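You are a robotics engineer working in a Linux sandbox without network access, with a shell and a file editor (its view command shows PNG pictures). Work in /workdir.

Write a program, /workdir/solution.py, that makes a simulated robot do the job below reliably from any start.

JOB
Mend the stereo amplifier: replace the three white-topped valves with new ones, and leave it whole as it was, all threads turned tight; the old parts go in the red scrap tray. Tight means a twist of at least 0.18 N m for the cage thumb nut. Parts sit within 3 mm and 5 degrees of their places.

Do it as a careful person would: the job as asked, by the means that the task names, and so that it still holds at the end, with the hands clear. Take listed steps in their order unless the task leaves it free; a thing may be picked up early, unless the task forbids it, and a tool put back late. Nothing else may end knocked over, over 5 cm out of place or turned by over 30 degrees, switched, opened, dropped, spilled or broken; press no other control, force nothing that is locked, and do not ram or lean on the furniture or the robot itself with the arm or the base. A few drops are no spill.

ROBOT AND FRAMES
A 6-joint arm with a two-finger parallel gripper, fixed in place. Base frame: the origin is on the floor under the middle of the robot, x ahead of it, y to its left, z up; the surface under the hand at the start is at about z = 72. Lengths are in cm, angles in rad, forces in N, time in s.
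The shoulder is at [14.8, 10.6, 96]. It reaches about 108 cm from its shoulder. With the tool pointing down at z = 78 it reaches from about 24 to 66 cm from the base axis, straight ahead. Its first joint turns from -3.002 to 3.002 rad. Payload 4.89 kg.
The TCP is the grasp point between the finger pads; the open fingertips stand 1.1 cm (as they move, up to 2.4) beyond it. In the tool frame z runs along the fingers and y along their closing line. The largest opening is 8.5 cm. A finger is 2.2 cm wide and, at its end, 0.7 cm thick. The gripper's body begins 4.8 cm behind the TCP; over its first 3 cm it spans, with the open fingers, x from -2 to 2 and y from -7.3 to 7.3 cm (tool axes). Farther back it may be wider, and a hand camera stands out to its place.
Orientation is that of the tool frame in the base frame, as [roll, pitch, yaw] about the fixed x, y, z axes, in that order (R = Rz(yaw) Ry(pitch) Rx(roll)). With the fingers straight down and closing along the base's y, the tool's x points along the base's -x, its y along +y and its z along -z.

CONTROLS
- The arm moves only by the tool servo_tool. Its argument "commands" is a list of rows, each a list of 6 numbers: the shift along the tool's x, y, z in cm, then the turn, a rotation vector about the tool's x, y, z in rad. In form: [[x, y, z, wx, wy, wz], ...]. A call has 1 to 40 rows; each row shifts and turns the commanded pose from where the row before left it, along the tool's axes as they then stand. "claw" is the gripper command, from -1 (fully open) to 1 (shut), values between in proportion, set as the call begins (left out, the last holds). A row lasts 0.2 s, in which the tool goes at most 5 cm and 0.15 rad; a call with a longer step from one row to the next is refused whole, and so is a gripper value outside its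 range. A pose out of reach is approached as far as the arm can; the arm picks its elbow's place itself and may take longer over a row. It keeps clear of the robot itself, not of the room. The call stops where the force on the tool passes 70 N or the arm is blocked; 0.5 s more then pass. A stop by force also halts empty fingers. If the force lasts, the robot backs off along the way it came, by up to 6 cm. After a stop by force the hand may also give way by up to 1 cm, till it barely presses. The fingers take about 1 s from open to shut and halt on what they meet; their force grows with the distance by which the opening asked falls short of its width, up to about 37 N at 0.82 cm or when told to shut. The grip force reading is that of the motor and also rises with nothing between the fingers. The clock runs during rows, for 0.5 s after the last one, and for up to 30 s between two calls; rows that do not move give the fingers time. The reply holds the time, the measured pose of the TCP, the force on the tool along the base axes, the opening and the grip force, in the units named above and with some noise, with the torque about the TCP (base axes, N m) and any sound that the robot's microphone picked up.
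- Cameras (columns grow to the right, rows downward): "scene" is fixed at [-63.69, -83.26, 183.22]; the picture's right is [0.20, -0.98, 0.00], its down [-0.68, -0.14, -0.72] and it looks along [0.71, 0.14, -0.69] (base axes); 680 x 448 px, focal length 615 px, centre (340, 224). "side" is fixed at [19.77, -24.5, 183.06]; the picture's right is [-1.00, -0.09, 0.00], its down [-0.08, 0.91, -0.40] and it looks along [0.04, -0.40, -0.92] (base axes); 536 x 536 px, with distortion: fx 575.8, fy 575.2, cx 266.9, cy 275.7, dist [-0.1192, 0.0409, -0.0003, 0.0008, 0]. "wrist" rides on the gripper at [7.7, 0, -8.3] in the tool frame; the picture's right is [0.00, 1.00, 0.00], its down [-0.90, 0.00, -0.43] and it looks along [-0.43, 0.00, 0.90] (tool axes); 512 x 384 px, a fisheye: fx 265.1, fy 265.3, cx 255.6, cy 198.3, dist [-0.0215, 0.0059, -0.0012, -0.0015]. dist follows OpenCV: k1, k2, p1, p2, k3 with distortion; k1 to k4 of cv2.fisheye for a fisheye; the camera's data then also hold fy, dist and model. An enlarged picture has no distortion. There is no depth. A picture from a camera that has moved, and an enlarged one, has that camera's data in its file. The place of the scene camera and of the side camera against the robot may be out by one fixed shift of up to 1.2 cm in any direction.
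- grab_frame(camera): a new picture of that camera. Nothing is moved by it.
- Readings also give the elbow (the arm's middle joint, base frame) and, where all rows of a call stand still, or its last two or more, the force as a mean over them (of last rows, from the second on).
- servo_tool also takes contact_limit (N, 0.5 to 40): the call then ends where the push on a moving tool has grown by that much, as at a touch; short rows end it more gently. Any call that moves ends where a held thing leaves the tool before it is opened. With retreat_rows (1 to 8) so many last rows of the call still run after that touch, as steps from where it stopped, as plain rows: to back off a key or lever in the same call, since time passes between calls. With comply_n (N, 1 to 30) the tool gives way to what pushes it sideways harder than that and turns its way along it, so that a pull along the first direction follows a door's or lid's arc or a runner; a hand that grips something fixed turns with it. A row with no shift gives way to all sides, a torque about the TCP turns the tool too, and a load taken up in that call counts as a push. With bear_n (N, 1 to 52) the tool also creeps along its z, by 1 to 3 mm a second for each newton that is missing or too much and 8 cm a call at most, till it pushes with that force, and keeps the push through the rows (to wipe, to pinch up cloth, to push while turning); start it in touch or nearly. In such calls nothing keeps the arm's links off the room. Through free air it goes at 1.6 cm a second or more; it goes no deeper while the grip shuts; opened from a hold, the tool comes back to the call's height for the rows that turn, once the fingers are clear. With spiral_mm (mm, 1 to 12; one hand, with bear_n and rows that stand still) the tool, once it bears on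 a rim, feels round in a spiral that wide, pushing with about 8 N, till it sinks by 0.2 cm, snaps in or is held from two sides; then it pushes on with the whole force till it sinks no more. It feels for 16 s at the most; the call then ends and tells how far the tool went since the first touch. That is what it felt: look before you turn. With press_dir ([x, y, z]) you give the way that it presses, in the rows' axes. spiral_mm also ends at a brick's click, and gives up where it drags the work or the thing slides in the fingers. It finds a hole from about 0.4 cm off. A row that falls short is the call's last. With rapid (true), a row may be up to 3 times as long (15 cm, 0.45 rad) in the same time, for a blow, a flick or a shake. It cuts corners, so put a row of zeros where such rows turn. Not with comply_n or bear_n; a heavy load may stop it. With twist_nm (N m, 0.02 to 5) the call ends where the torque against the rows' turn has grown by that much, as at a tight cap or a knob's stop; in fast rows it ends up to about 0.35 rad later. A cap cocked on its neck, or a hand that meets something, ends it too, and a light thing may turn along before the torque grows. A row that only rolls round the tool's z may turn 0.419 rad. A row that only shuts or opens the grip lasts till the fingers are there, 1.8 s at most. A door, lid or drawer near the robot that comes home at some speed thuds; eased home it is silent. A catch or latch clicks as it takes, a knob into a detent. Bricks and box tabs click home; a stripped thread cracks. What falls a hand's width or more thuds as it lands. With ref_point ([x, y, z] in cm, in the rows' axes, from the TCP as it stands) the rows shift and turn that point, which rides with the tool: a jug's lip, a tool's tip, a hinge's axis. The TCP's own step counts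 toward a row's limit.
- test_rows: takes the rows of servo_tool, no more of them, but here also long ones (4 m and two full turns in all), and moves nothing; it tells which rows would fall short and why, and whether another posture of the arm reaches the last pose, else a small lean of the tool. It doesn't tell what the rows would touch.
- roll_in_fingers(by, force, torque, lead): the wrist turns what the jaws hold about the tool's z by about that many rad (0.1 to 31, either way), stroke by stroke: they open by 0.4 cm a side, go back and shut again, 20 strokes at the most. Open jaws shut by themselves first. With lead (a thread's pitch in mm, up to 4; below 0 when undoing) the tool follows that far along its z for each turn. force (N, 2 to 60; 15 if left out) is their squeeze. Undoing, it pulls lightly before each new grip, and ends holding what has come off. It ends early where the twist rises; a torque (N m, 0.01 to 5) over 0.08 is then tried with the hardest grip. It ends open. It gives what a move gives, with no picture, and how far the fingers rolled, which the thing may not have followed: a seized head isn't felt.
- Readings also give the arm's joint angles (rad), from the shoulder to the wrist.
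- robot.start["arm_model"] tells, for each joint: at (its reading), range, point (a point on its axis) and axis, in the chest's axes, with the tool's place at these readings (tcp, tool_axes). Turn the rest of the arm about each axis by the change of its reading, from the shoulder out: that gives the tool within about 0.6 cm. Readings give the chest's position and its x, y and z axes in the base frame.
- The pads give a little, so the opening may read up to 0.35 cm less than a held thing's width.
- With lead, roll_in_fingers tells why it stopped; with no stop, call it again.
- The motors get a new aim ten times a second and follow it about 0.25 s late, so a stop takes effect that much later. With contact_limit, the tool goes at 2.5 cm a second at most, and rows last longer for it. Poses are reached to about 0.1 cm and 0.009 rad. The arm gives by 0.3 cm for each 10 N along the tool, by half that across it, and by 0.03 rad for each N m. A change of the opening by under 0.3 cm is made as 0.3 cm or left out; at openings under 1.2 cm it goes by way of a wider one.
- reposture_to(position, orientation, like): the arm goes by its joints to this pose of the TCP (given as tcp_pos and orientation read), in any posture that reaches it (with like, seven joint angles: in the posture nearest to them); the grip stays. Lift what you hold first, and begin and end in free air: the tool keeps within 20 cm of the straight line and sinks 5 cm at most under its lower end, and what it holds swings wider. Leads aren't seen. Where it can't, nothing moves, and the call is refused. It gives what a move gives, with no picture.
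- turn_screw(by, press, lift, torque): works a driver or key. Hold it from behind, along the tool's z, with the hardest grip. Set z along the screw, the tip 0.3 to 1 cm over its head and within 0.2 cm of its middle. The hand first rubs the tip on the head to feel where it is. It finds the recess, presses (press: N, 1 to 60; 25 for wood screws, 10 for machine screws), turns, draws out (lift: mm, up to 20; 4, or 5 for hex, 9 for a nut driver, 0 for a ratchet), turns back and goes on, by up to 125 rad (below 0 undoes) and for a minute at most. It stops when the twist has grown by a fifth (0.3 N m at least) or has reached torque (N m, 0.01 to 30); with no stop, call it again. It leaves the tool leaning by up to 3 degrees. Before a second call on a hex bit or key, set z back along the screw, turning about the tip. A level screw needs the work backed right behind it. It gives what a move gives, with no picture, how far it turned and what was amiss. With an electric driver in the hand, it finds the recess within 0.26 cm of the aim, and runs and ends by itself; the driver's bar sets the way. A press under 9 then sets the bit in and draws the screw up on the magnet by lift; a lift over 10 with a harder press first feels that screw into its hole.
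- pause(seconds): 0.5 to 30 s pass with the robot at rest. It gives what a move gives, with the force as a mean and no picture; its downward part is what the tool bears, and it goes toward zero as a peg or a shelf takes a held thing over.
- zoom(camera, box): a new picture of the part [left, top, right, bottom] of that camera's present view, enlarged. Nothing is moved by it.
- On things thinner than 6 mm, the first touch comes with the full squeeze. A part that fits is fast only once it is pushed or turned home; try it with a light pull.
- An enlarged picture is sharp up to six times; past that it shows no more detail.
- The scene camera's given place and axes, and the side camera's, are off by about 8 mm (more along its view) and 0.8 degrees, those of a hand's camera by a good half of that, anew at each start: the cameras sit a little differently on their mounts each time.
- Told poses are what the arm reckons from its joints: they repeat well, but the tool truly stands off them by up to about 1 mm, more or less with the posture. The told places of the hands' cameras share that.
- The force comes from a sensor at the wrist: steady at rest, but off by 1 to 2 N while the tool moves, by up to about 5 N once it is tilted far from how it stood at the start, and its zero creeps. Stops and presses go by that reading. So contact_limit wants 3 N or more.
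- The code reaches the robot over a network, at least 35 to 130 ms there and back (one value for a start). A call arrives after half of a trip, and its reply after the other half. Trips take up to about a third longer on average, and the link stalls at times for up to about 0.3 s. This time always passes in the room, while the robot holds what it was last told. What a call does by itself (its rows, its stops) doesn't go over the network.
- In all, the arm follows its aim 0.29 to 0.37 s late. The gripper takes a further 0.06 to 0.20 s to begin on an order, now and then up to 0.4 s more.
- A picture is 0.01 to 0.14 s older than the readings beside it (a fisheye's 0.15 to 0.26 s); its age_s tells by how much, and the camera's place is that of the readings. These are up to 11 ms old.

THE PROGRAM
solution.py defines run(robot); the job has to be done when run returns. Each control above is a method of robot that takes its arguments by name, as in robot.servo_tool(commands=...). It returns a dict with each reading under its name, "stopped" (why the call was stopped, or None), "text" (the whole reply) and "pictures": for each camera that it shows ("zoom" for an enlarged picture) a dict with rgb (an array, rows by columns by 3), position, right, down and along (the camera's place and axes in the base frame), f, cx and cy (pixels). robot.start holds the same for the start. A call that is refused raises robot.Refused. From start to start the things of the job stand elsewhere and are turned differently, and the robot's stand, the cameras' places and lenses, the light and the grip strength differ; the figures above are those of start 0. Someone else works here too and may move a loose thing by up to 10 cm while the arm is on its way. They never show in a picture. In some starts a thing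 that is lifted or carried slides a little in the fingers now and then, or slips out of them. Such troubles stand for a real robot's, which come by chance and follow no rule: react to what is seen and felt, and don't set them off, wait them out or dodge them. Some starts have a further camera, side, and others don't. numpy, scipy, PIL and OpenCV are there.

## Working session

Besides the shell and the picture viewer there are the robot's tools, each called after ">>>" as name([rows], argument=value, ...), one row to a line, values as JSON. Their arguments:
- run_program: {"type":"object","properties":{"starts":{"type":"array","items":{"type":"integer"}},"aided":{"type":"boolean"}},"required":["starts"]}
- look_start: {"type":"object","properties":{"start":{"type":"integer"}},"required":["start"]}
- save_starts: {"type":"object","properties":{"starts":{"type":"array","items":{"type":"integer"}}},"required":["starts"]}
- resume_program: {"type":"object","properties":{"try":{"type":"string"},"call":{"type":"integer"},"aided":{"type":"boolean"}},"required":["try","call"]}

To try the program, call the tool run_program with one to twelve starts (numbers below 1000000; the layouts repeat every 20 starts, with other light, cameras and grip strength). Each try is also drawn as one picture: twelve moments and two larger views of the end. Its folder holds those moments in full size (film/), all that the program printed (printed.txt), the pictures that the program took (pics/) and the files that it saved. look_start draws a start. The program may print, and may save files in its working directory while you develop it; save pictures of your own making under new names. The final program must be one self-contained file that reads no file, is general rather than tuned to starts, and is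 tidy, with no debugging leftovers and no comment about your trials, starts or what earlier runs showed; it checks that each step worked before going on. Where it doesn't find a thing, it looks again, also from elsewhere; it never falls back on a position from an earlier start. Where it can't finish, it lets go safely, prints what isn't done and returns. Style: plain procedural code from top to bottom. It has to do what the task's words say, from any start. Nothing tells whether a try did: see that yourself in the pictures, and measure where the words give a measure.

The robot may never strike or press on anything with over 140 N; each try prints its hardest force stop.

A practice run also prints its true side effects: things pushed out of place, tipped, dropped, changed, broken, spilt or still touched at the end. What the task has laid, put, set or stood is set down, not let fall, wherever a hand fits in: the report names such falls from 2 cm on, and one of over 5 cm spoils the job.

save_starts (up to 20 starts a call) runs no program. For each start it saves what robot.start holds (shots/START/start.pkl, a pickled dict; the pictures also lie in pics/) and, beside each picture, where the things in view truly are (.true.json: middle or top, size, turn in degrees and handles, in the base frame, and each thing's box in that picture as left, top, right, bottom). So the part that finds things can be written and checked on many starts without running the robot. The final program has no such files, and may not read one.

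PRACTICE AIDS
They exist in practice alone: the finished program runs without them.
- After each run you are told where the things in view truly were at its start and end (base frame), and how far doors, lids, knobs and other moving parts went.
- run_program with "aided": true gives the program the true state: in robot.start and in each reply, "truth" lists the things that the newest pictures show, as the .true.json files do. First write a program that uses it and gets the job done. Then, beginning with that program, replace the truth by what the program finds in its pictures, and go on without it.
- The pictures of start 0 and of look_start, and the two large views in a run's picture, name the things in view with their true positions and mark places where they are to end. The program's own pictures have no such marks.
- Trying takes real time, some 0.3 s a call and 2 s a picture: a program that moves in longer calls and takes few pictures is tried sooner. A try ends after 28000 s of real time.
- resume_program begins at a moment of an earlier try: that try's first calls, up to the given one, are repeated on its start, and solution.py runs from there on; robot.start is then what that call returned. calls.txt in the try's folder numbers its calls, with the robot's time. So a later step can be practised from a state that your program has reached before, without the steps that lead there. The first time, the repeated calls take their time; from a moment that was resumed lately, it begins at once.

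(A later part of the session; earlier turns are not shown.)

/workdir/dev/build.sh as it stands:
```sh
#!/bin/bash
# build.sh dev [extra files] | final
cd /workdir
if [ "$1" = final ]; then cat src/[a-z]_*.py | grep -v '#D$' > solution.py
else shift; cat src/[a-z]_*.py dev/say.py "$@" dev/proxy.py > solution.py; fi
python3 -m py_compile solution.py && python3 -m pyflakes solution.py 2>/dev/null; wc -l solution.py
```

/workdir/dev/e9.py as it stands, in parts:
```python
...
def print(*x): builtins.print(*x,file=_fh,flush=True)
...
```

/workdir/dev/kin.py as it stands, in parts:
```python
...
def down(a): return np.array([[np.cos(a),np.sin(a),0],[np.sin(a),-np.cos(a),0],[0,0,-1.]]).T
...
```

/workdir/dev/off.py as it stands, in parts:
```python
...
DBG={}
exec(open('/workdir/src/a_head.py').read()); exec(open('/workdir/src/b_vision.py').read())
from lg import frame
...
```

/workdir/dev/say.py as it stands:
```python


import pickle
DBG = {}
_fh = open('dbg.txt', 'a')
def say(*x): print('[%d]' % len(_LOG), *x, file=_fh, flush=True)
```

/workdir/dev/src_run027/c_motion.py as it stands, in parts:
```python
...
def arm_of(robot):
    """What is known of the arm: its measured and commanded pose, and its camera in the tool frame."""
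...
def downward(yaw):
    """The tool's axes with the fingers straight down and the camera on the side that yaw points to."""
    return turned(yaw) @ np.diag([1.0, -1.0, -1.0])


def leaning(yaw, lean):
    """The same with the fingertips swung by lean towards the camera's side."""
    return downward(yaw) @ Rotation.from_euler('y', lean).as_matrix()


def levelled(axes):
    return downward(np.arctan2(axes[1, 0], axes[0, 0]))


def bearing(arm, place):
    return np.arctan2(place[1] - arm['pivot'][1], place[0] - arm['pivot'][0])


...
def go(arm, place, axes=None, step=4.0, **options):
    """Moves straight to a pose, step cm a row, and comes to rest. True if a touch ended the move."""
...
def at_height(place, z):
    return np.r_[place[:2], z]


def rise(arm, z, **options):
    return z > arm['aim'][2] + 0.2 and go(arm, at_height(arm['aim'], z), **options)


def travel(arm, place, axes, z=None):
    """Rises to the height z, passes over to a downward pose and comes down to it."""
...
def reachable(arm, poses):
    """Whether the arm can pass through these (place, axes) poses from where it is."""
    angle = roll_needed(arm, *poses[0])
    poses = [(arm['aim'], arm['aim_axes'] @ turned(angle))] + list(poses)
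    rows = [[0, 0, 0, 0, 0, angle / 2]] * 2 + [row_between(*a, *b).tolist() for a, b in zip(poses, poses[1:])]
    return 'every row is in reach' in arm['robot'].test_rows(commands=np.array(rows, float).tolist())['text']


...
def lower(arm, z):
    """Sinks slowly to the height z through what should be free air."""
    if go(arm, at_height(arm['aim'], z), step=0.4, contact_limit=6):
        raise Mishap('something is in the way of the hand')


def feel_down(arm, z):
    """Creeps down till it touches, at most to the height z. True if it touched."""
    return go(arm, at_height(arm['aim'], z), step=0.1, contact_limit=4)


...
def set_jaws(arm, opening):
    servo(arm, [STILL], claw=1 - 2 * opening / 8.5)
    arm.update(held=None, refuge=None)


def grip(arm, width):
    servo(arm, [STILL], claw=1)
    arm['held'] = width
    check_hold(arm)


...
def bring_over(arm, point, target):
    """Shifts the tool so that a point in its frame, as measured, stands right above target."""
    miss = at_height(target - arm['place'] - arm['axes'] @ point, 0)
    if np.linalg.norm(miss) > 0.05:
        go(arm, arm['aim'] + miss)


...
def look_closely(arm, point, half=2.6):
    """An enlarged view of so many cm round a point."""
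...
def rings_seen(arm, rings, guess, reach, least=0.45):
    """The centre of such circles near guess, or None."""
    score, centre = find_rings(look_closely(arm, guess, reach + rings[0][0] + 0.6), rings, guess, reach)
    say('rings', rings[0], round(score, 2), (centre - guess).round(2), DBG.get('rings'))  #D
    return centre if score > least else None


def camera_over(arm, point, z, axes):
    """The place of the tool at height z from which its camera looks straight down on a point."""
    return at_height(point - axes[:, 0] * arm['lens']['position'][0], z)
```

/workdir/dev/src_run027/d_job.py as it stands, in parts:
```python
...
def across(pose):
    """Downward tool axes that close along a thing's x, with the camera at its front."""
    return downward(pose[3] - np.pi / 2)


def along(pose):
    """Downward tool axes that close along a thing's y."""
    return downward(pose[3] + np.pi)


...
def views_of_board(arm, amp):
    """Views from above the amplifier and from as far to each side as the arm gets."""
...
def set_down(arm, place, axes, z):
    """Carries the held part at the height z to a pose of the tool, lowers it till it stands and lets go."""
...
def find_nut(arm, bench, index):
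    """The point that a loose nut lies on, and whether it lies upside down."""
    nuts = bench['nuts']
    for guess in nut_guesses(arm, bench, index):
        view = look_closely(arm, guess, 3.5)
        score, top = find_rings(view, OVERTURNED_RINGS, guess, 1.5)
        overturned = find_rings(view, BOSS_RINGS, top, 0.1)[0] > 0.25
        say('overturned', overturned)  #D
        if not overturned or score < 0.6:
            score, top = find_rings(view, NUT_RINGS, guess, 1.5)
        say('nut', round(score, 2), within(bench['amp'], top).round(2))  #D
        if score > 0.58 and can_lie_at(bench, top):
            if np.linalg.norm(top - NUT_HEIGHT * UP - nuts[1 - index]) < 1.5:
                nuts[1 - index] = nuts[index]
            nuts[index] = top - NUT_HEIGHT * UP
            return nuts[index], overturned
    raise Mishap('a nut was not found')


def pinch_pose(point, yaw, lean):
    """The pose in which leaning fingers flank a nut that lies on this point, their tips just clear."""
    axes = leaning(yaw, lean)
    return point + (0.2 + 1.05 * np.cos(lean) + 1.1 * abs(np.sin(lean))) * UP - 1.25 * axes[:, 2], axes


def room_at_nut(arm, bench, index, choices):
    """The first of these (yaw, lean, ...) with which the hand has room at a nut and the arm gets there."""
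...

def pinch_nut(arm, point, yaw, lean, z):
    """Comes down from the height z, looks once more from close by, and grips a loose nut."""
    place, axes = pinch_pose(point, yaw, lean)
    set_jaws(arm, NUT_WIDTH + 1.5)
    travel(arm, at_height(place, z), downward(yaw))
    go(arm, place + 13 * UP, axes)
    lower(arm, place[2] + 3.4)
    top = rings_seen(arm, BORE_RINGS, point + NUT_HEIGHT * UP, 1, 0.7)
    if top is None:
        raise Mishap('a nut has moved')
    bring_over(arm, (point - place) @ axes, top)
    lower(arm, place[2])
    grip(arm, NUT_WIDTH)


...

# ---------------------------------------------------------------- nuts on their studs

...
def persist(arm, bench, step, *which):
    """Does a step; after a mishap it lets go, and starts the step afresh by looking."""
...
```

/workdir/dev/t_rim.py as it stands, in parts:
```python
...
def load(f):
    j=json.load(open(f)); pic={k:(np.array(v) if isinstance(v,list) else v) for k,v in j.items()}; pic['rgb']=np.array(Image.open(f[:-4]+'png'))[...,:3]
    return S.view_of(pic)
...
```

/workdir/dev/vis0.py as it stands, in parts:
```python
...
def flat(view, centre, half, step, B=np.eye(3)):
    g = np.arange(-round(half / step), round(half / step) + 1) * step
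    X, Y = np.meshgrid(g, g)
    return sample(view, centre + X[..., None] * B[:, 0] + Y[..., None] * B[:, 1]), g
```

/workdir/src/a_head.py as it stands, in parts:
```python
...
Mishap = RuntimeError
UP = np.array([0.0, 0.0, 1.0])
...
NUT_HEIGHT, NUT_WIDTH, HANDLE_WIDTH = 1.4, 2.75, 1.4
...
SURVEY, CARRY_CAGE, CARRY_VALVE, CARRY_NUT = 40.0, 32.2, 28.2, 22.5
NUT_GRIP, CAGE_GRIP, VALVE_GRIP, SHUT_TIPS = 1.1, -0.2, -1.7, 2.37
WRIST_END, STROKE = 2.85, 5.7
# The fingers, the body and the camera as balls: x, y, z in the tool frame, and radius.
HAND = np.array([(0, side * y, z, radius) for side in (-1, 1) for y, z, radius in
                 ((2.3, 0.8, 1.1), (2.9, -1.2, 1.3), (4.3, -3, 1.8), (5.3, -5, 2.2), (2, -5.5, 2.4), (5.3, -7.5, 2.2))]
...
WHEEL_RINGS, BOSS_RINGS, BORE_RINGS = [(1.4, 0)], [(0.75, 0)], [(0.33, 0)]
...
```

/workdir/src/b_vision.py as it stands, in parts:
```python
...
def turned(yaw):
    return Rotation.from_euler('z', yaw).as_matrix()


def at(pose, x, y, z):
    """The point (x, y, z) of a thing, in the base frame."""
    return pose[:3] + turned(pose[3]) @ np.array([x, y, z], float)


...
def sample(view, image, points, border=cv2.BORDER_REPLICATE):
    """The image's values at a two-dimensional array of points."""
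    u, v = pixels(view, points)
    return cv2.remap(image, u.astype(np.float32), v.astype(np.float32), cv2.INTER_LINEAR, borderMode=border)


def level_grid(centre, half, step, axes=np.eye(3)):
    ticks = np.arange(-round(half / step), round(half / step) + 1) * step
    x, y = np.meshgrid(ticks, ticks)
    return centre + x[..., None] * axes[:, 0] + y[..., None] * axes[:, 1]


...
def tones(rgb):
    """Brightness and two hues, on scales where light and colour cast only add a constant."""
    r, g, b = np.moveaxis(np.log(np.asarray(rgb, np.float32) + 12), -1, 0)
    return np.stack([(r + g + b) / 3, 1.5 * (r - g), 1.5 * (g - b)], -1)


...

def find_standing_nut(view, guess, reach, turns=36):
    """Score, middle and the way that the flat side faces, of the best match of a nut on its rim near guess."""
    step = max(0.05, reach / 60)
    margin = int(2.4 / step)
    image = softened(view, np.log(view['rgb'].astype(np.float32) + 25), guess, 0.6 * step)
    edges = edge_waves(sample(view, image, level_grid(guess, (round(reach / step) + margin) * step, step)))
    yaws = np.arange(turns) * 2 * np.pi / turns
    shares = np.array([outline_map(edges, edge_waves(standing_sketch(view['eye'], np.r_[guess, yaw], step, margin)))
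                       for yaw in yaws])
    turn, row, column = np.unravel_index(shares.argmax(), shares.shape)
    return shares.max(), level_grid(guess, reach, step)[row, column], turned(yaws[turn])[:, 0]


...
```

```bash
cd /workdir; cat > dev/t_rim2.py <<'E'
import sys; sys.path.insert(0,'dev')
from t_rim import *
import cv2
amp=np.array([26.16,-50.2,74.8,-2.356]); d='runs/027_start211/pics/'
rows=[]
for n in (520,543,566,593,616):
    v=load(d+'%d_zoom.json'%n); g=S.level_grid(S.at(amp,-12.7,-8.1,1.4),3.2,0.025,S.turned(amp[3]))
    rgb=S.sample(v,v['rgb'],g); T=S.sample(v,cv2.GaussianBlur(S.tones(v['rgb']),(0,0),1.5),g); T=T-np.median(T.reshape(-1,3),0)
    ims=[rgb]+[np.repeat(np.clip(128+T[...,k:k+1]*s,0,255),3,2).astype(np.uint8) for k,s in ((0,120),(1,500),(2,500))]
    rows.append(np.vstack(ims))
Image.fromarray(np.hstack(rows)).save('v/m.png')
E
python3 dev/t_rim2.py
```

```text
(no output)
```

View /workdir/v/m.png

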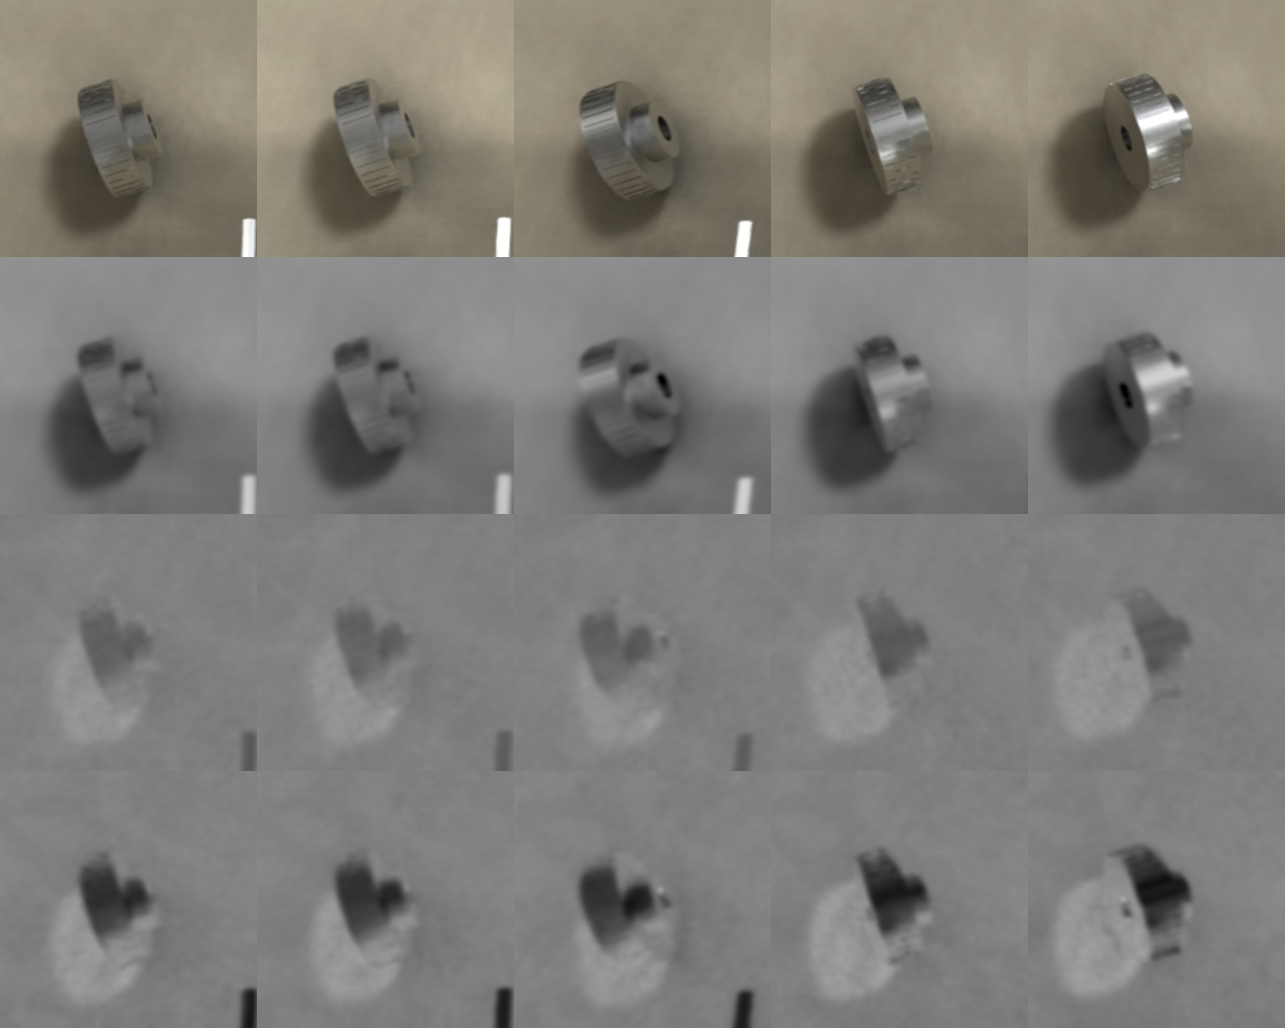

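```bash
cd /workdir; python3 - <<'E'
p='src/d_job.py'; s=open(p).read()
a=s.index("def pinch_nut("); b=s.index("# ---------------------------------------------------------------- nuts on their studs")
new='''def reach_for_nut(arm, point, yaw, lean, z):
    """Comes down from the height z till the open fingers stand just over a loose nut; gives the place to grip at."""
    place, axes = pinch_pose(point, yaw, lean)
    set_jaws(arm, NUT_WIDTH + 1.5)
    travel(arm, at_height(place, z), downward(yaw))
    go(arm, place + 13 * UP, axes)
    lower(arm, place[2] + 3.4)
    return place


def pinch_nut(arm, point, yaw, lean, z):
    """Grips a nut that lies flat, after one more look from close by."""
    place = reach_for_nut(arm, point, yaw, lean, z)
    top = rings_seen(arm, BORE_RINGS, point + NUT_HEIGHT * UP, 1, 0.7)
    if top is None:
        raise Mishap('a nut has moved')
    bring_over(arm, (point - place) @ leaning(yaw, lean), top)
    lower(arm, place[2])
    grip(arm, NUT_WIDTH)


def yaw_for_turning(arm, bench, index):
    yaws = [bearing(arm, bench['nuts'][index]) + turn for turn in sorted(np.arange(-8, 9) / 4, key=abs)]
    return room_at_nut(arm, bench, index, [(yaw, LEAN_BACK, LEAN_FORTH) for yaw in yaws])[0]


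def quarter_turn(arm, point, yaw, gap):
    """Swings the held nut about the closing line, from the backward to the forward lean, and sets it down."""
    place, axes = pinch_pose(point, yaw, LEAN_FORTH)
    rise(arm, arm['aim'][2] + 1.5)
    go(arm, place + 1.5 * UP, axes)
    feel_down(arm, place[2] - 0.5)
    set_jaws(arm, NUT_WIDTH + gap)


def lay_nut_flat(arm, bench, index, point, yaw):
    """Lays down a nut that stands on its rim just behind this point, under the open fingers."""
    place, axes = pinch_pose(point, yaw, LEAN_BACK)
    lower(arm, place[2])
    grip(arm, NUT_WIDTH)
    quarter_turn(arm, point, yaw, 1.5)
    bench['nuts'][index] = point
    rise(arm, bench['amp'][2] + CARRY_NUT)


def turn_nut_over(arm, bench, index):
    """Gives a nut two quarter turns; in between it stands on its rim."""
    point, yaw = bench['nuts'][index], yaw_for_turning(arm, bench, index)
    pinch_nut(arm, point, yaw, LEAN_BACK, bench['amp'][2] + CARRY_NUT)
    quarter_turn(arm, point, yaw, 0.5)
    point = point + turned(yaw) @ [1.7, 0, 0]
    place, axes = pinch_pose(point, yaw, LEAN_BACK)
    rise(arm, arm['aim'][2] + 0.7)
    go(arm, place + 0.7 * UP, axes)
    lay_nut_flat(arm, bench, index, point, yaw)


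def fetch_standing_nut(arm, bench, index, room):
    """Finds a nut that stands on its rim, carries it to where there is room and lays it flat."""
    z = bench['amp'][2] + CARRY_NUT
    bench['nuts'][index], heading = find_standing_nut(arm, bench)
    choices = [(heading + quarter * np.pi / 2, lean) for lean in PINCH_LEANS for quarter in (1, -1, 0, 2)]
    yaw, lean = room_at_nut(arm, bench, index, choices)
    lower(arm, reach_for_nut(arm, bench['nuts'][index], yaw, lean, z)[2])
    grip(arm, NUT_WIDTH if abs(np.cos(yaw - heading)) > 0.5 else NUT_HEIGHT)
    rise(arm, z)
    go(arm, arm['aim'], downward(yaw))
    bench['nuts'][index] = room
    turning = yaw_for_turning(arm, bench, index)
    yaw, _ = room_at_nut(arm, bench, index, [(turning + yaw - heading + half, lean) for half in (0, np.pi)])
    set_down(arm, *pinch_pose(room, yaw, lean), z)
    go(arm, arm['aim'], downward(yaw))
    point = room + turned(turning) @ [NUT_HEIGHT / 2, 0, 0]
    reach_for_nut(arm, point, turning, LEAN_BACK, z)
    lay_nut_flat(arm, bench, index, point, turning)


def take_nut(arm, bench, index):
    """Picks a loose nut up; one that is cramped or not the right way up is first put right where there is room."""
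    amp, z, room = bench['amp'], bench['amp'][2] + CARRY_NUT, bench['cage_park'][:3]
    choices = [(amp[3] - np.pi / 2 + turn, lean) for lean in PINCH_LEANS
               for turn in sorted(np.arange(-12, 13) / 4, key=abs)]
    for _ in range(4):
        point, overturned = find_nut(arm, bench, index)
        if point is None:
            fetch_standing_nut(arm, bench, index, room)
        elif overturned and np.linalg.norm(point - room) < 4:
            turn_nut_over(arm, bench, index)
        else:
            yaw, lean = room_at_nut(arm, bench, index, choices)
            pinch_nut(arm, point, yaw, lean, z)
            if not overturned and not lean:
                return
            bench['nuts'][index] = room
            set_down(arm, *pinch_pose(room, yaw, lean), z)
        go(arm, arm['aim'], levelled(arm['aim_axes']))
    raise Mishap('a nut cannot be put the right way up')


'''
s=s[:a]+new+s[b:]
s=s.replace('''            return nuts[index], overturned
    raise Mishap('a nut was not found')
''','''            return nuts[index], overturned
    return None, False


def find_standing_nut(arm, bench):
    raise Mishap('a nut was not found')
''').replace('"""The point that a loose nut lies on, and whether it lies upside down."""','"""The point that a loose nut lies flat on, or None, and whether it lies upside down."""')
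open(p,'w').write(s)
p='src/a_head.py'; s=open(p).read()
s=s.replace("WRIST_END, STROKE = 2.85, 5.7\n","WRIST_END, STROKE = 2.85, 5.7\nPINCH_LEANS, LEAN_BACK, LEAN_FORTH = np.radians([0, -15, 15, -25, 25, -35, 40]), np.radians(-35), np.radians(55)\n")
open(p,'w').write(s)
p='src/b_vision.py'; s=open(p).read()
s=s.replace("def find_standing_nut(view","def fit_standing_nut(view")
open(p,'w').write(s)
E
python3 - <<'E'
import pickle,glob
f=open(glob.glob('/workdir/runs/026_start60/log.pkl')[0],'rb')
e=pickle.load(f); print([t for t in e['truth'] if 'nut' in t['name']])
E
cat > dev/e19.py <<'E'


def true_nut(arm, bench):
    r = arm['robot'].grab_frame(camera='scene'); r2 = arm['robot'].grab_frame(camera='wrist')
    out = []
    for q in (r, r2):
        T = q['truth']; T = T if isinstance(T, list) else T['things']
        out += [t for t in T if 'nut' in t['name'] and t['middle'][2] < 80]
    return out[-1] if out else None


def run(robot):
    arm, bench = arm_of(robot), {}
    rng = np.random.default_rng(int(abs(sum(robot.start['pictures']['wrist']['position'])) * 1000) + 1)
    persist(arm, bench, survey_bench)
    amp = bench['amp']; z = amp[2] + CARRY_NUT; room = bench['cage_park'][:3]
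    persist(arm, bench, remove_nut, 0)
    persist(arm, bench, take_nut, 0)
    set_down(arm, *pinch_pose(room, amp[3] - np.pi / 2, 0), z); bench['nuts'][0] = room
    point, _ = find_nut(arm, bench, 0)
    yaw = yaw_for_turning(arm, bench, 0)
    pinch_nut(arm, point, yaw, LEAN_BACK, z); quarter_turn(arm, point, yaw, 1.5); rise(arm, z); go(arm, arm['aim'], downward(yaw))
    heading = yaw + np.pi; data = []
    for k in range(6):
        views = views_of_board(arm, amp)
        t = true_nut(arm, bench); say('truth', t)
        if t is None or t['middle'][2] < 76: print('not standing', k, t); break
        mid = np.array(t['middle'], float); tops = []
        for h, ax in ((CARRY_NUT, across(amp)), (CARRY_NUT, along(amp))):
            p = camera_over(arm, mid, amp[2] + h, ax)
            if reachable(arm, [(p, ax)]):
                travel(arm, p, ax); tops.append(look_closely(arm, mid, 3.5))
        data.append(dict(amp=amp, bench=bench, mid=mid, heading=heading, views=views, tops=tops, truth=t))
        pickle.dump(data, open('rim.pkl', 'wb'))
        if k == 5: break
        bench['nuts'][0] = at_height(mid, amp[2])
        yaw, lean = room_at_nut(arm, bench, 0, [(heading + q * np.pi / 2, l) for l in PINCH_LEANS for q in (1, -1, 0, 2)])
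        lower(arm, reach_for_nut(arm, bench['nuts'][0], yaw, lean, z)[2])
        grip(arm, NUT_WIDTH if abs(np.cos(yaw - heading)) > 0.5 else NUT_HEIGHT)
        say('gripped', arm['reading']['width'], round(yaw - heading, 2), lean)
        rise(arm, z); go(arm, arm['aim'], downward(yaw))
        for _ in range(60):
            x, y = (rng.uniform(-17, 17), rng.uniform(-11.5, -7)) if rng.random() < 0.7 else (rng.choice([-1, 1]) * rng.uniform(17.5, 24), rng.uniform(-9, 2))
            bench['nuts'][0] = at(amp, x, y, 0); new = rng.uniform(0, 6.28)
            try:
                room_at_nut(arm, bench, 0, [(new, lean)]); break
            except Mishap: pass
        heading += new - yaw
        set_down(arm, *pinch_pose(bench['nuts'][0], new, lean), z); go(arm, arm['aim'], downward(new))
        say('placed', round(x, 1), round(y, 1), bench['nuts'][0].round(2))
    print('samples', len(data))
E
dev/build.sh dev dev/e19.py
```

```text
[{'name': 'cage thumb nut', 'centre': [30.3, -53.2, 90.6], 'size': [2.8, 2.8, 1.4], 'yaw': -135.0, 'tilt': 0, 'foot_top_z': [89.9, 91.3]}, {'name': 'cage thumb nut', 'centre': [15.0, -68.4, 90.6], 'size': [2.8, 2.8, 1.4], 'yaw': -135.0, 'tilt': 0, 'foot_top_z': [89.9, 91.3]}]
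1421 solution.py
```

```bash
cd /workdir; sed -i "s/t\['middle'\]/t['centre']/g" dev/e19.py; dev/build.sh dev dev/e19.py
```

```text
1421 solution.py
```

>>> run_program(starts=[40,43,46,49,52,54,57,58], aided=true)

```text
start 40: the program crashed; ended at 338 s after 201 calls; force stops 0; side effects: none; picture: runs/028_start40/film.png
truly, at the start (base frame, cm): valve cage middle [22.6, -60.8, 86.4], turned -135.0 degrees; mirror-topped valve middle [55.2, -44.5, 79.6], turned -135.0 degrees; mirror-topped valve middle [51.3, -48.4, 79.6], turned -135.0 degrees; mirror-topped valve middle [21.0, -62.4, 84.4], turned -135.0 degrees; mirror-topped valve middle [47.4, -52.3, 79.6], turned -135.0 degrees; cage thumb nut middle [30.3, -53.2, 90.6], turned -135.0 degrees; cage thumb nut middle [15.0, -68.4, 90.6], turned -135.0 degrees; white-topped valve middle [27.5, -55.9, 84.4], turned -135.0 degrees; white-topped valve middle [24.3, -59.2, 84.4], turned -135.0 degrees; white-topped valve middle [17.8, -65.7, 84.4], turned -135.0 degrees; scrap top [9.6, -90.2, 75.2], turned -135.0 degrees
truly, at the end (base frame, cm): valve cage middle [22.6, -60.8, 86.4], turned -135.0 degrees; mirror-topped valve middle [55.2, -44.5, 79.6], turned -135.0 degrees; mirror-topped valve middle [51.3, -48.4, 79.6], turned -135.0 degrees; mirror-topped valve middle [21.0, -62.4, 84.4], turned -135.0 degrees; mirror-topped valve middle [47.4, -52.3, 79.6], turned -135.0 degrees; cage thumb nut middle [31.8, -39.5, 75.5], turned -166.0 degrees; cage thumb nut middle [15.0, -68.4, 90.6], turned -135.0 degrees; white-topped valve middle [27.5, -55.9, 84.4], turned -135.0 degrees; white-topped valve middle [24.3, -59.2, 84.4], turned -135.0 degrees; white-topped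 valve middle [17.8, -65.7, 84.4], turned -135.0 degrees; scrap top [9.6, -90.2, 75.2], turned -135.0 degrees; stereo amplifier middle [25.1, -63.3, 83.1], turned -135.0 degrees; beige repair board middle [24.8, -62.9, 74.0], turned -135.0 degrees
Traceback (most recent call last):
  File "solution.py", line 1421, in run
    _run(_Proxy(robot))
    ~~~~^^^^^^^^^^^^^^^
  File "solution.py", line 1387, in run
    set_down(arm, *pinch_pose(bench['nuts'][0], new, lean), z); go(arm, arm['aim'], downward(new))
    ~~~~~~~~^^^^^^^^^^^^^^^^^^^^^^^^^^^^^^^^^^^^^^^^^^^^^^^^^^
  File "solution.py", line 702, in set_down
    travel(arm, place + 4 * UP, axes, z)
    ~~~~~~^^^^^^^^^^^^^^^^^^^^^^^^^^^^^^
  File "solution.py", line 426, in travel
    roll(arm, angle)
    ~~~~^^^^^^^^^^^^
  File "solution.py", line 403, in roll
    return servo(arm, [[0, 0, sink / count, 0, 0, angle / count]] * count, **options)
  File "solution.py", line 372, in servo
    raise Mishap('a part slipped out of the fingers')
RuntimeError: a part slipped out of the fingers

start 43: the program ran to its end; ended at 540 s after 343 calls; force stops 0; side effects: none; picture: runs/028_start43/film.png
truly, at the start (base frame, cm): valve cage middle [26.2, -57.3, 86.4], turned -135.0 degrees; mirror-topped valve middle [58.7, -41.0, 79.6], turned -135.0 degrees; mirror-topped valve middle [54.8, -44.9, 79.6], turned -135.0 degrees; mirror-topped valve middle [24.5, -58.9, 84.4], turned -135.0 degrees; mirror-topped valve middle [50.9, -48.8, 79.6], turned -135.0 degrees; cage thumb nut middle [33.8, -49.6, 90.6], turned -135.0 degrees; cage thumb nut middle [18.5, -64.9, 90.6], turned -135.0 degrees; white-topped valve middle [31.1, -52.4, 84.4], turned -135.0 degrees; white-topped valve middle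 [27.8, -55.6, 84.4], turned -135.0 degrees; white-topped valve middle [21.3, -62.2, 84.4], turned -135.0 degrees; scrap top [13.1, -86.6, 75.2], turned -135.0 degrees; red scrap tray middle [13.1, -86.6, 76.5], turned -135.0 degrees
truly, at the end (base frame, cm): valve cage middle [26.2, -57.3, 86.4], turned -135.0 degrees; mirror-topped valve middle [58.7, -41.0, 79.6], turned -135.0 degrees; mirror-topped valve middle [54.8, -44.9, 79.6], turned -135.0 degrees; mirror-topped valve middle [24.6, -58.9, 84.4], turned -135.0 degrees; mirror-topped valve middle [50.9, -48.8, 79.6], turned -135.0 degrees; cage thumb nut middle [41.1, -42.3, 76.2], turned 97.0 degrees; cage thumb nut middle [18.5, -64.9, 90.6], turned -135.0 degrees; white-topped valve middle [31.1, -52.4, 84.4], turned -135.0 degrees; white-topped valve middle [27.8, -55.6, 84.4], turned -135.0 degrees; white-topped valve middle [21.3, -62.1, 84.4], turned -135.0 degrees; scrap top [13.1, -86.6, 75.2], turned -135.0 degrees; stereo amplifier middle [28.7, -59.7, 83.1], turned -135.0 degrees; beige repair board middle [28.3, -59.4, 74.0], turned -135.0 degrees; leaflet middle [47.1, -83.4, 85.3], turned -143.0 degrees
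samples 6

start 46: the program ran to its end; ended at 541 s after 345 calls; force stops 0; side effects: none; picture: runs/028_start46/film.png
truly, at the start (base frame, cm): valve cage middle [22.6, -46.7, 86.4], turned -135.0 degrees; mirror-topped valve middle [55.2, -30.4, 79.6], turned -135.0 degrees; mirror-topped valve middle [51.3, -34.3, 79.6], turned -135.0 degrees; mirror-topped valve middle [21.0, -48.3, 84.4], turned -135.0 degrees; mirror-topped valve middle [47.4, -38.2, 79.6], turned -135.0 degrees; cage thumb nut middle [30.3, -39.0, 90.6], turned -135.0 degrees; cage thumb nut middle [15.0, -54.3, 90.6], turned -135.0 degrees; white-topped valve middle [27.5, -41.8, 84.4], turned -135.0 degrees; white-topped valve middle [24.3, -45.0, 84.4], turned -135.0 degrees; white-topped valve middle [17.8, -51.5, 84.4], turned -135.0 degrees; scrap top [9.6, -76.0, 75.2], turned -135.0 degrees; stereo amplifier middle [25.1, -49.1, 83.1], turned -135.0 degrees
truly, at the end (base frame, cm): valve cage middle [22.6, -46.7, 86.4], turned -135.0 degrees; mirror-topped valve middle [55.2, -30.4, 79.6], turned -135.0 degrees; mirror-topped valve middle [51.3, -34.3, 79.6], turned -135.0 degrees; mirror-topped valve middle [21.0, -48.3, 84.4], turned -135.0 degrees; mirror-topped valve middle [47.4, -38.2, 79.6], turned -135.0 degrees; cage thumb nut middle [4.2, -59.4, 76.2], turned 147.0 degrees; cage thumb nut middle [15.0, -54.3, 90.6], turned -135.0 degrees; white-topped valve middle [27.5, -41.8, 84.4], turned -135.0 degrees; white-topped valve middle [24.3, -45.0, 84.4], turned -135.0 degrees; white-topped valve middle [17.8, -51.5, 84.4], turned -135.0 degrees; scrap top [9.6, -76.0, 75.2], turned -135.0 degrees; red scrap tray middle [9.6, -76.0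, 76.5], turned -135.0 degrees; stereo amplifier middle [25.1, -49.1, 83.1], turned -135.0 degrees; beige repair board middle [24.8, -48.8, 74.0], turned -135.0 degrees
truly, parts that move: badge press plunger slides from 0 (shut) to 31 (open) mm: -0 at the start, -0 to -0 on the way, -0 at the end
samples 6

start 49: the program ran to its end; ended at 519 s after 333 calls; force stops 0; side effects: none; picture: runs/028_start49/film.png
truly, at the start (base frame, cm): valve cage middle [36.8, -60.8, 86.4], turned -135.0 degrees; mirror-topped valve middle [69.3, -44.5, 79.6], turned -135.0 degrees; mirror-topped valve middle [65.4, -48.4, 79.6], turned -135.0 degrees; mirror-topped valve middle [35.2, -62.4, 84.4], turned -135.0 degrees; mirror-topped valve middle [61.5, -52.3, 79.6], turned -135.0 degrees; cage thumb nut middle [44.4, -53.2, 90.6], turned -135.0 degrees; cage thumb nut middle [29.1, -68.4, 90.6], turned -135.0 degrees; white-topped valve middle [41.7, -55.9, 84.4], turned -135.0 degrees; white-topped valve middle [38.4, -59.2, 84.4], turned -135.0 degrees; white-topped valve middle [31.9, -65.7, 84.4], turned -135.0 degrees; scrap top [23.7, -90.2, 75.2], turned -135.0 degrees
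truly, at the end (base frame, cm): valve cage middle [36.8, -60.8, 86.4], turned -135.0 degrees; mirror-topped valve middle [69.3, -44.5, 79.6], turned -135.0 degrees; mirror-topped valve middle [65.4, -48.4, 79.6], turned -135.0 degrees; mirror-topped valve middle [35.2, -62.4, 84.4], turned -135.0 degrees; mirror-topped valve middle [61.5, -52.3, 79.6], turned -135.0 degrees; cage thumb nut middle [18.0, -73.2, 76.2], turned 1.0 degrees; cage thumb nut middle [29.1, -68.4, 90.6], turned -135.0 degrees; white-topped valve middle [41.7, -55.9, 84.4], turned -135.0 degrees; white-topped valve middle [38.4, -59.2, 84.4], turned -135.0 degrees; white-topped valve middle [31.9, -65.7, 84.4], turned -135.0 degrees; scrap top [23.7, -90.2, 75.2], turned -135.0 degrees; red scrap tray middle [23.7, -90.2, 76.5], turned -135.0 degrees; stereo amplifier middle [39.3, -63.3, 83.1], turned -135.0 degrees; beige repair board middle [38.9, -62.9, 74.0], turned -135.0 degrees
samples 6

start 52: the program crashed; ended at 223 s after 127 calls; force stops 0; side effects: none; picture: runs/028_start52/film.png
truly, at the start (base frame, cm): valve cage middle [19.1, -57.3, 86.4], turned -135.0 degrees; mirror-topped valve middle [51.6, -41.0, 79.6], turned -135.0 degrees; mirror-topped valve middle [47.7, -44.9, 79.6], turned -135.0 degrees; mirror-topped valve middle [17.5, -58.9, 84.4], turned -135.0 degrees; mirror-topped valve middle [43.9, -48.8, 79.6], turned -135.0 degrees; cage thumb nut middle [26.7, -49.6, 90.6], turned -135.0 degrees; cage thumb nut middle [11.5, -64.9, 90.6], turned -135.0 degrees; white-topped valve middle [24.0, -52.4, 84.4], turned -135.0 degrees; white-topped valve middle [20.7, -55.6, 84.4], turned -135.0 degrees; white-topped valve middle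 [14.2, -62.2, 84.4], turned -135.0 degrees; scrap top [6.0, -86.6, 75.2], turned -135.0 degrees; stereo amplifier middle [21.6, -59.7, 83.1], turned -135.0 degrees
truly, at the end (base frame, cm): valve cage middle [19.1, -57.3, 86.4], turned -135.0 degrees; mirror-topped valve middle [51.6, -41.0, 79.6], turned -135.0 degrees; mirror-topped valve middle [47.7, -44.9, 79.6], turned -135.0 degrees; mirror-topped valve middle [17.5, -58.9, 84.4], turned -135.0 degrees; mirror-topped valve middle [43.8, -48.8, 79.6], turned -135.0 degrees; cage thumb nut middle [36.8, -33.5, 76.2], turned -109.0 degrees; cage thumb nut middle [11.5, -64.9, 90.6], turned -135.0 degrees; white-topped valve middle [24.0, -52.4, 84.4], turned -135.0 degrees; white-topped valve middle [20.7, -55.6, 84.4], turned -135.0 degrees; white-topped valve middle [14.2, -62.2, 84.4], turned -135.0 degrees; scrap top [6.0, -86.6, 75.2], turned -135.0 degrees; stereo amplifier middle [21.6, -59.7, 83.1], turned -135.0 degrees; beige repair board middle [21.2, -59.4, 74.0], turned -135.0 degrees; blue lead plug middle [64.8, -29.9, 72.7], turned 137.0 degrees; blue lead plug middle [69.8, -34.8, 72.7], turned -46.0 degrees; teal band t-shirt middle [65.8, -4.8, 75.1], its own corners (two of the hem, then the upper outer ends) [[61.1, -9.7, 72.2], [64.9, -5.3, 72.1], [75.0, -9.4, 72.1], [56.7, -3.4, 72.1]], the middle of its top edge [73.6, 1.7, 72.2], 21% lying open
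Traceback (most recent call last):
  File "solution.py", line 1421, in run
    _run(_Proxy(robot))
    ~~~~^^^^^^^^^^^^^^^
  File "solution.py", line 1360, in run
    pinch_nut(arm, point, yaw, LEAN_BACK, z); quarter_turn(arm, point, yaw, 1.5); rise(arm, z); go(arm, arm['aim'], downward(yaw))
                                                                                  ~~~~^^^^^^^^
  File "solution.py", line 418, in rise
    return z > arm['aim'][2] + 0.2 and go(arm, at_height(arm['aim'], z), **options)
                                       ~~^^^^^^^^^^^^^^^^^^^^^^^^^^^^^^^^^^^^^^^^^^
  File "solution.py", line 391, in go
    if any(servo(arm, rows[i:i + 40], **options) for i in range(0, len(rows), 40)):
       ~~~^^^^^^^^^^^^^^^^^^^^^^^^^^^^^^^^^^^^^^^^^^^^^^^^^^^^^^^^^^^^^^^^^^^^^^^^
  File "solution.py", line 391, in <genexpr>
    if any(servo(arm, rows[i:i + 40], **options) for i in range(0, len(rows), 40)):
           ~~~~~^^^^^^^^^^^^^^^^^^^^^^^^^^^^^^^^
  File "solution.py", line 377, in servo
    raise Mishap('a place is out of reach')
RuntimeError: a place is out of reach

start 54: the program crashed; ended at 392 s after 237 calls; force stops 0; side effects: none; picture: runs/028_start54/film.png
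truly, at the start (base frame, cm): valve cage middle [29.7, -60.8, 86.4], turned -135.0 degrees; mirror-topped valve middle [62.2, -44.5, 79.6], turned -135.0 degrees; mirror-topped valve middle [58.3, -48.4, 79.6], turned -135.0 degrees; mirror-topped valve middle [28.1, -62.4, 84.4], turned -135.0 degrees; mirror-topped valve middle [54.5, -52.3, 79.6], turned -135.0 degrees; cage thumb nut middle [37.3, -53.2, 90.6], turned -135.0 degrees; cage thumb nut middle [22.1, -68.4, 90.6], turned -135.0 degrees; white-topped valve middle [34.6, -55.9, 84.4], turned -135.0 degrees; white-topped valve middle [31.3, -59.2, 84.4], turned -135.0 degrees; white-topped valve middle [24.8, -65.7, 84.4], turned -135.0 degrees; scrap top [16.6, -90.2, 75.2], turned -135.0 degrees; stereo amplifier middle [32.2, -63.3, 83.1], turned -135.0 degrees
truly, at the end (base frame, cm): valve cage middle [29.7, -60.8, 86.4], turned -135.0 degrees; mirror-topped valve middle [62.2, -44.5, 79.6], turned -135.0 degrees; mirror-topped valve middle [58.3, -48.4, 79.6], turned -135.0 degrees; mirror-topped valve middle [28.1, -62.4, 84.4], turned -135.0 degrees; mirror-topped valve middle [54.5, -52.3, 79.6], turned -135.0 degrees; cage thumb nut middle [14.1, -72.9, 75.5], turned -67.0 degrees; cage thumb nut middle [22.1, -68.4, 90.6], turned -135.0 degrees; white-topped valve middle [34.6, -55.9, 84.4], turned -135.0 degrees; white-topped valve middle [31.3, -59.2, 84.4], turned -135.0 degrees; white-topped valve middle [24.8, -65.7, 84.4], turned -135.0 degrees; scrap top [16.6, -90.2, 75.2], turned -135.0 degrees; red scrap tray middle [16.6, -90.2, 76.5], turned -135.0 degrees; stereo amplifier middle [32.2, -63.3, 83.1], turned -135.0 degrees; beige repair board middle [31.8, -62.9, 74.0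], turned -135.0 degrees; leaflet middle [51.2, -86.7, 85.3], turned -141.0 degrees
Traceback (most recent call last):
  File "solution.py", line 1421, in run
    _run(_Proxy(robot))
    ~~~~^^^^^^^^^^^^^^^
  File "solution.py", line 1387, in run
    set_down(arm, *pinch_pose(bench['nuts'][0], new, lean), z); go(arm, arm['aim'], downward(new))
    ~~~~~~~~^^^^^^^^^^^^^^^^^^^^^^^^^^^^^^^^^^^^^^^^^^^^^^^^^^
  File "solution.py", line 702, in set_down
    travel(arm, place + 4 * UP, axes, z)
    ~~~~~~^^^^^^^^^^^^^^^^^^^^^^^^^^^^^^
  File "solution.py", line 428, in travel
    go(arm, at_height(place, z), axes)
    ~~^^^^^^^^^^^^^^^^^^^^^^^^^^^^^^^^
  File "solution.py", line 391, in go
    if any(servo(arm, rows[i:i + 40], **options) for i in range(0, len(rows), 40)):
       ~~~^^^^^^^^^^^^^^^^^^^^^^^^^^^^^^^^^^^^^^^^^^^^^^^^^^^^^^^^^^^^^^^^^^^^^^^^
  File "solution.py", line 391, in <genexpr>
    if any(servo(arm, rows[i:i + 40], **options) for i in range(0, len(rows), 40)):
           ~~~~~^^^^^^^^^^^^^^^^^^^^^^^^^^^^^^^^
  File "solution.py", line 372, in servo
    raise Mishap('a part slipped out of the fingers')
RuntimeError: a part slipped out of the fingers

start 57: the program ran to its end; ended at 515 s after 360 calls; force stops 0; side effects: none; picture: runs/028_start57/film.png
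truly, at the start (base frame, cm): valve cage middle [15.6, -53.7, 86.4], turned -135.0 degrees; mirror-topped valve middle [48.1, -37.5, 79.6], turned -135.0 degrees; mirror-topped valve middle [44.2, -41.4, 79.6], turned -135.0 degrees; mirror-topped valve middle [13.9, -55.4, 84.4], turned -135.0 degrees; mirror-topped valve middle [40.3, -45.2, 79.6], turned -135.0 degrees; cage thumb nut middle [23.2, -46.1, 90.6], turned -135.0 degrees; cage thumb nut middle [7.9, -61.4, 90.6], turned -135.0 degrees; white-topped valve middle [20.4, -48.9, 84.4], turned -135.0 degrees; white-topped valve middle [17.2, -52.1, 84.4], turned -135.0 degrees; white-topped valve middle [10.7, -58.6, 84.4], turned -135.0 degrees; scrap top [2.5, -83.1, 75.2], turned -135.0 degrees; stereo amplifier middle [18.0, -56.2, 83.1], turned -135.0 degrees
truly, at the end (base frame, cm): valve cage middle [15.6, -53.7, 86.4], turned -135.0 degrees; mirror-topped valve middle [48.1, -37.5, 79.6], turned -135.0 degrees; mirror-topped valve middle [44.2, -41.4, 79.6], turned -135.0 degrees; mirror-topped valve middle [13.9, -55.4, 84.4], turned -135.0 degrees; mirror-topped valve middle [40.3, -45.2, 79.6], turned -135.0 degrees; cage thumb nut middle [18.8, -36.9, 76.2], turned 169.0 degrees; cage thumb nut middle [7.9, -61.4, 90.6], turned -135.0 degrees; white-topped valve middle [20.5, -48.9, 84.4], turned -135.0 degrees; white-topped valve middle [17.2, -52.1, 84.4], turned -135.0 degrees; white-topped valve middle [10.7, -58.6, 84.4], turned -135.0 degrees; scrap top [2.5, -83.1, 75.2], turned -135.0 degrees; stereo amplifier middle [18.0, -56.2, 83.1], turned -135.0 degrees; beige repair board middle [17.7, -55.9, 74.0], turned -135.0 degrees
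samples 6

start 58: the program ran to its end; ended at 533 s after 343 calls; force stops 0; side effects: none; picture: runs/028_start58/film.png
truly, at the start (base frame, cm): valve cage middle [26.2, -43.1, 86.4], turned -135.0 degrees; mirror-topped valve middle [58.7, -26.9, 79.6], turned -135.0 degrees; mirror-topped valve middle [54.8, -30.7, 79.6], turned -135.0 degrees; mirror-topped valve middle [24.5, -44.8, 84.4], turned -135.0 degrees; mirror-topped valve middle [50.9, -34.6, 79.6], turned -135.0 degrees; cage thumb nut middle [33.8, -35.5, 90.6], turned -135.0 degrees; cage thumb nut middle [18.5, -50.8, 90.6], turned -135.0 degrees; white-topped valve middle [31.0, -38.2, 84.4], turned -135.0 degrees; white-topped valve middle [27.8, -41.5, 84.4], turned -135.0 degrees; white-topped valve middle [21.3, -48.0, 84.4], turned -135.0 degrees; scrap top [13.1, -72.5, 75.2], turned -135.0 degrees
truly, at the end (base frame, cm): valve cage middle [26.2, -43.1, 86.4], turned -135.0 degrees; mirror-topped valve middle [58.7, -26.9, 79.6], turned -135.0 degrees; mirror-topped valve middle [54.8, -30.7, 79.6], turned -135.0 degrees; mirror-topped valve middle [24.5, -44.8, 84.4], turned -135.0 degrees; mirror-topped valve middle [50.9, -34.6, 79.6], turned -135.0 degrees; cage thumb nut middle [38.0, -27.5, 76.2], turned 50.0 degrees; cage thumb nut middle [18.5, -50.8, 90.6], turned -135.0 degrees; white-topped valve middle [31.0, -38.2, 84.4], turned -135.0 degrees; white-topped valve middle [27.8, -41.5, 84.4], turned -135.0 degrees; white-topped valve middle [21.3, -48.0, 84.4], turned -135.0 degrees; scrap top [13.1, -72.5, 75.2], turned -135.0 degrees; stereo amplifier middle [28.6, -45.6, 83.1], turned -135.0 degrees; beige repair board middle [28.3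, -45.2, 74.0], turned -135.0 degrees; leaflet middle [48.4, -69.2, 85.3], turned -132.0 degrees
samples 6
```

```bash
cd /workdir; cp dev/solution_run027.py solution.py; for s in 40 43 46 49 52 54 57 58; do echo "== $s"; grep -E "gripped|placed|MISHAP" runs/028_start$s/dbg.txt | cut -c1-70 | tr '\n' ';'; echo; done; python3 dev/lg.py runs/028_start40 195 201 | cut -c1-260; python3 dev/lg.py runs/028_start54 230 237 | cut -c1-260; python3 dev/lg.py runs/028_start52 124 127 | cut -c1-300
```

```text
== 40
[160] gripped 1.4 1.57 0.0;[171] placed -19.6 -7.0 [ 31.58 -41.97  74.83];[198] gripped 1.4 1.57 0.0;
== 43
[159] gripped 1.37 1.57 0.0;[170] placed -9.4 -11.1 [ 25.04 -42.72  74.8 ];[198] gripped 1.41 1.57 0.0;[209] placed -23.7 -0.3 [ 42.76 -40.27  74.8 ];[237] gripped 1.41 1.57 0.0;[248] placed 13.9 -10.8 [  8.77 -59.46  74.8 ];[275] gripped 1.41 1.57 0.0;[286] placed -23.0 -1.0 [ 41.78 -40.23  74.8 ];[314] gripped 1.41 1.57 0.0;[325] placed -21.3 -0.2 [ 41.13 -42.08  74.8 ];
== 46
[162] gripped 1.4 1.57 0.0;[173] placed -21.7 -4.1 [ 35.09 -28.47  74.79];[201] gripped 1.4 1.57 0.0;[212] placed 23.4 -0.8 [  5.51 -62.64  74.79];[239] gripped 1.4 1.57 0.0;[250] placed 23.2 -3.1 [  3.99 -60.89  74.79];[278] gripped 1.4 1.57 0.0;[289] placed -23.2 -4.5 [ 35.8  -27.08  74.79];[316] gripped 1.4 1.57 0.0;[327] placed 22.0 -4.1 [  4.17 -59.36  74.79];
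== 49
[154] gripped 1.4 1.57 0.0;[165] placed -14.0 -9.7 [ 39.87 -44.08  74.8 ];[192] gripped 1.4 1.57 0.0;[202] placed -23.3 -5.1 [ 49.71 -40.75  74.8 ];[229] gripped 1.4 1.57 0.0;[239] placed -10.9 -9.6 [ 37.69 -46.28  74.8 ];[266] gripped 1.4 1.57 0.0;[277] placed -17.7 -9.0 [ 42.96 -41.99  74.8 ];[304] gripped 1.4 1.57 0.0;[314] placed 22.1 -4.5 [ 18.01 -73.24  74.8 ];
== 52

== 54
[158] gripped 1.41 1.57 0.0;[168] placed 22.0 -4.4 [ 11.13 -73.2   74.8 ];[196] gripped 1.41 1.57 0.0;[206] placed 22.2 -8.0 [  8.42 -70.82  74.8 ];[234] gripped 1.41 1.57 0.0;
== 57
[179] gripped 1.36 1.57 0.0;[190] placed -22.3 -0.6 [ 30.98 -37.47  74.75];[217] gripped 1.39 1.57 0.0;[227] placed -22.0 -5.3 [ 27.48 -34.41  74.75];[254] gripped 1.39 1.57 0.0;[265] placed -22.1 -8.2 [ 25.47 -32.22  74.75];[293] gripped 1.39 1.57 0.0;[304] placed -23.3 -7.9 [ 26.58 -31.6   74.75];[331] gripped 1.39 1.57 0.0;[342] placed -14.3 -9.6 [ 18.98 -36.84  74.75];
== 58
[160] gripped 1.4 1.57 0.0;[170] placed -23.7 -4.5 [ 39.73 -23.25  74.81];[198] gripped 1.35 1.57 0.0;[209] placed -23.6 -2.1 [ 41.36 -25.06  74.81];[236] gripped 1.4 1.57 0.0;[247] placed -17.0 -8.9 [ 31.84 -24.84  74.81];[275] gripped 1.4 1.57 0.0;[286] placed -16.6 -9.7 [ 31.09 -24.57  74.81];[313] gripped 1.4 1.57 0.0;[324] placed -19.5 -2.6 [ 38.06 -27.55  74.81];
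195 t328.3 [-19.62  -7.06  80.73] F[0.1, 0.2, 0.6] Tz0.01 w4.24 q-0.59 26 {'contact_limit': 6} go:391<lower:456<reach_for_nut:807 
196 t331.3 [-19.64  -7.09  77.29] F[0.0, 0.3, 0.8] Tz0.02 w4.24 q-0.59 11 {'contact_limit': 6} <genexpr>:391<go:391<lower:456 
197 t332.8 [-19.64  -7.09  77.29] F[0.0, 0.1, 0.7] Tz0.02 w1.4 q-0.59 1 {'claw': 1} servo:360<grip:478 
198 t335.2 [-19.66  -7.11  97.27] F[-0.2, 0.2, -0.6] Tz0.0 w1.4 q-0.59 8  <genexpr>:391<go:391<rise:418 
199 t336.5 [-19.66  -7.11  97.26] F[-0.3, 0.0, -0.6] Tz0.0 w1.4 q-0.59 3  servo:360<<genexpr>:391<go:391 
200 test_rows ['reachable:437', 'room_at_nut:795']
230 t377.0 [22.05 -7.95 90.21] F[0.0, 0.1, 0.1] Tz0.02 w4.24 q-3.06 4  <genexpr>:391<go:391<reach_for_nut:806 
231 t382.9 [22.1  -7.88 80.64] F[0.6, 0.4, 0.9] Tz0.01 w4.24 q-3.06 26 {'contact_limit': 6} go:391<lower:456<reach_for_nut:807 
232 t385.8 [22.05 -7.9  77.22] F[-0.6, 0.8, 0.6] Tz0.01 w4.24 q-3.06 11 {'contact_limit': 6} <genexpr>:391<go:391<lower:456 
233 t387.3 [22.05 -7.9  77.24] F[-0.4, 0.6, 0.9] Tz0.01 w1.41 q-3.06 1 {'claw': 1} servo:360<grip:478 
234 t389.6 [22.05 -7.92 97.18] F[-0.2, 1.2, 0.2] Tz0.0 w1.41 q-3.06 8  <genexpr>:391<go:391<rise:418 
235 t390.9 [22.05 -7.92 97.17] F[0.0, 0.7, 0.0] Tz0.0 w1.41 q-3.06 3  servo:360<<genexpr>:391<go:391 
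236 test_rows ['reachable:437', 'room_at_nut:795']
124 t214.7 [-28.58  -6.05  78.62] F[0.0, -6.2, 2.5] Tz0.68 w2.8 q1.94 14  <genexpr>:391<go:391<quarter_turn:831 
125 t220.0 [-28.61  -6.04  77.69] F[0.9, -6.9, 3.1] Tz0.72 w2.8 q1.94 23 {'contact_limit': 4} go:391<feel_down:462<quarter_turn:832 
126 t221.3 [-28.61  -6.04  77.69] F[0.9, -6.9, 3.7] Tz0.73 w4.28 q1.94 1 {'claw': 0.0} servo:360<set_jaws:473<quarter_turn:833 
```

```bash
cd /workdir; cat src/[a-z]_*.py | grep -v '#D$' > dev/cand.py; cat > dev/t_rim3.py <<'E'
import sys,pickle,glob; sys.path.insert(0,'dev')
import numpy as np, cand as S, cv2
from PIL import Image
def data():
    for f in sorted(glob.glob('runs/028_start*/rim.pkl')):
        for k,d in enumerate(pickle.load(open(f,'rb'))): yield f.split('/')[1][-2:]+'.%d'%k,d
if __name__=='__main__':
    ims=[]
    for name,d in data():
        if not d['tops']: continue
        v=d['tops'][0]; g=S.level_grid(d['mid'],2.4,0.04,S.turned(d['heading']))
        rgb=S.sample(v,v['rgb'],g); T=S.sample(v,cv2.GaussianBlur(S.tones(v['rgb']),(0,0),1.5),g); T=T-np.median(T.reshape(-1,3),0)
        im=np.vstack([rgb,np.repeat(np.clip(128+T[...,2:]*500,0,255),3,2).astype(np.uint8)]).copy()
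        cv2.putText(im,name,(2,10),0,0.4,(255,255,0)); ims.append(im)
    while len(ims)%10: ims.append(ims[0]*0)
    Image.fromarray(np.vstack([np.hstack(ims[i:i+10]) for i in range(0,len(ims),10)])).save('v/m.png')
E
python3 dev/t_rim3.py
```

```text
(no output)
```

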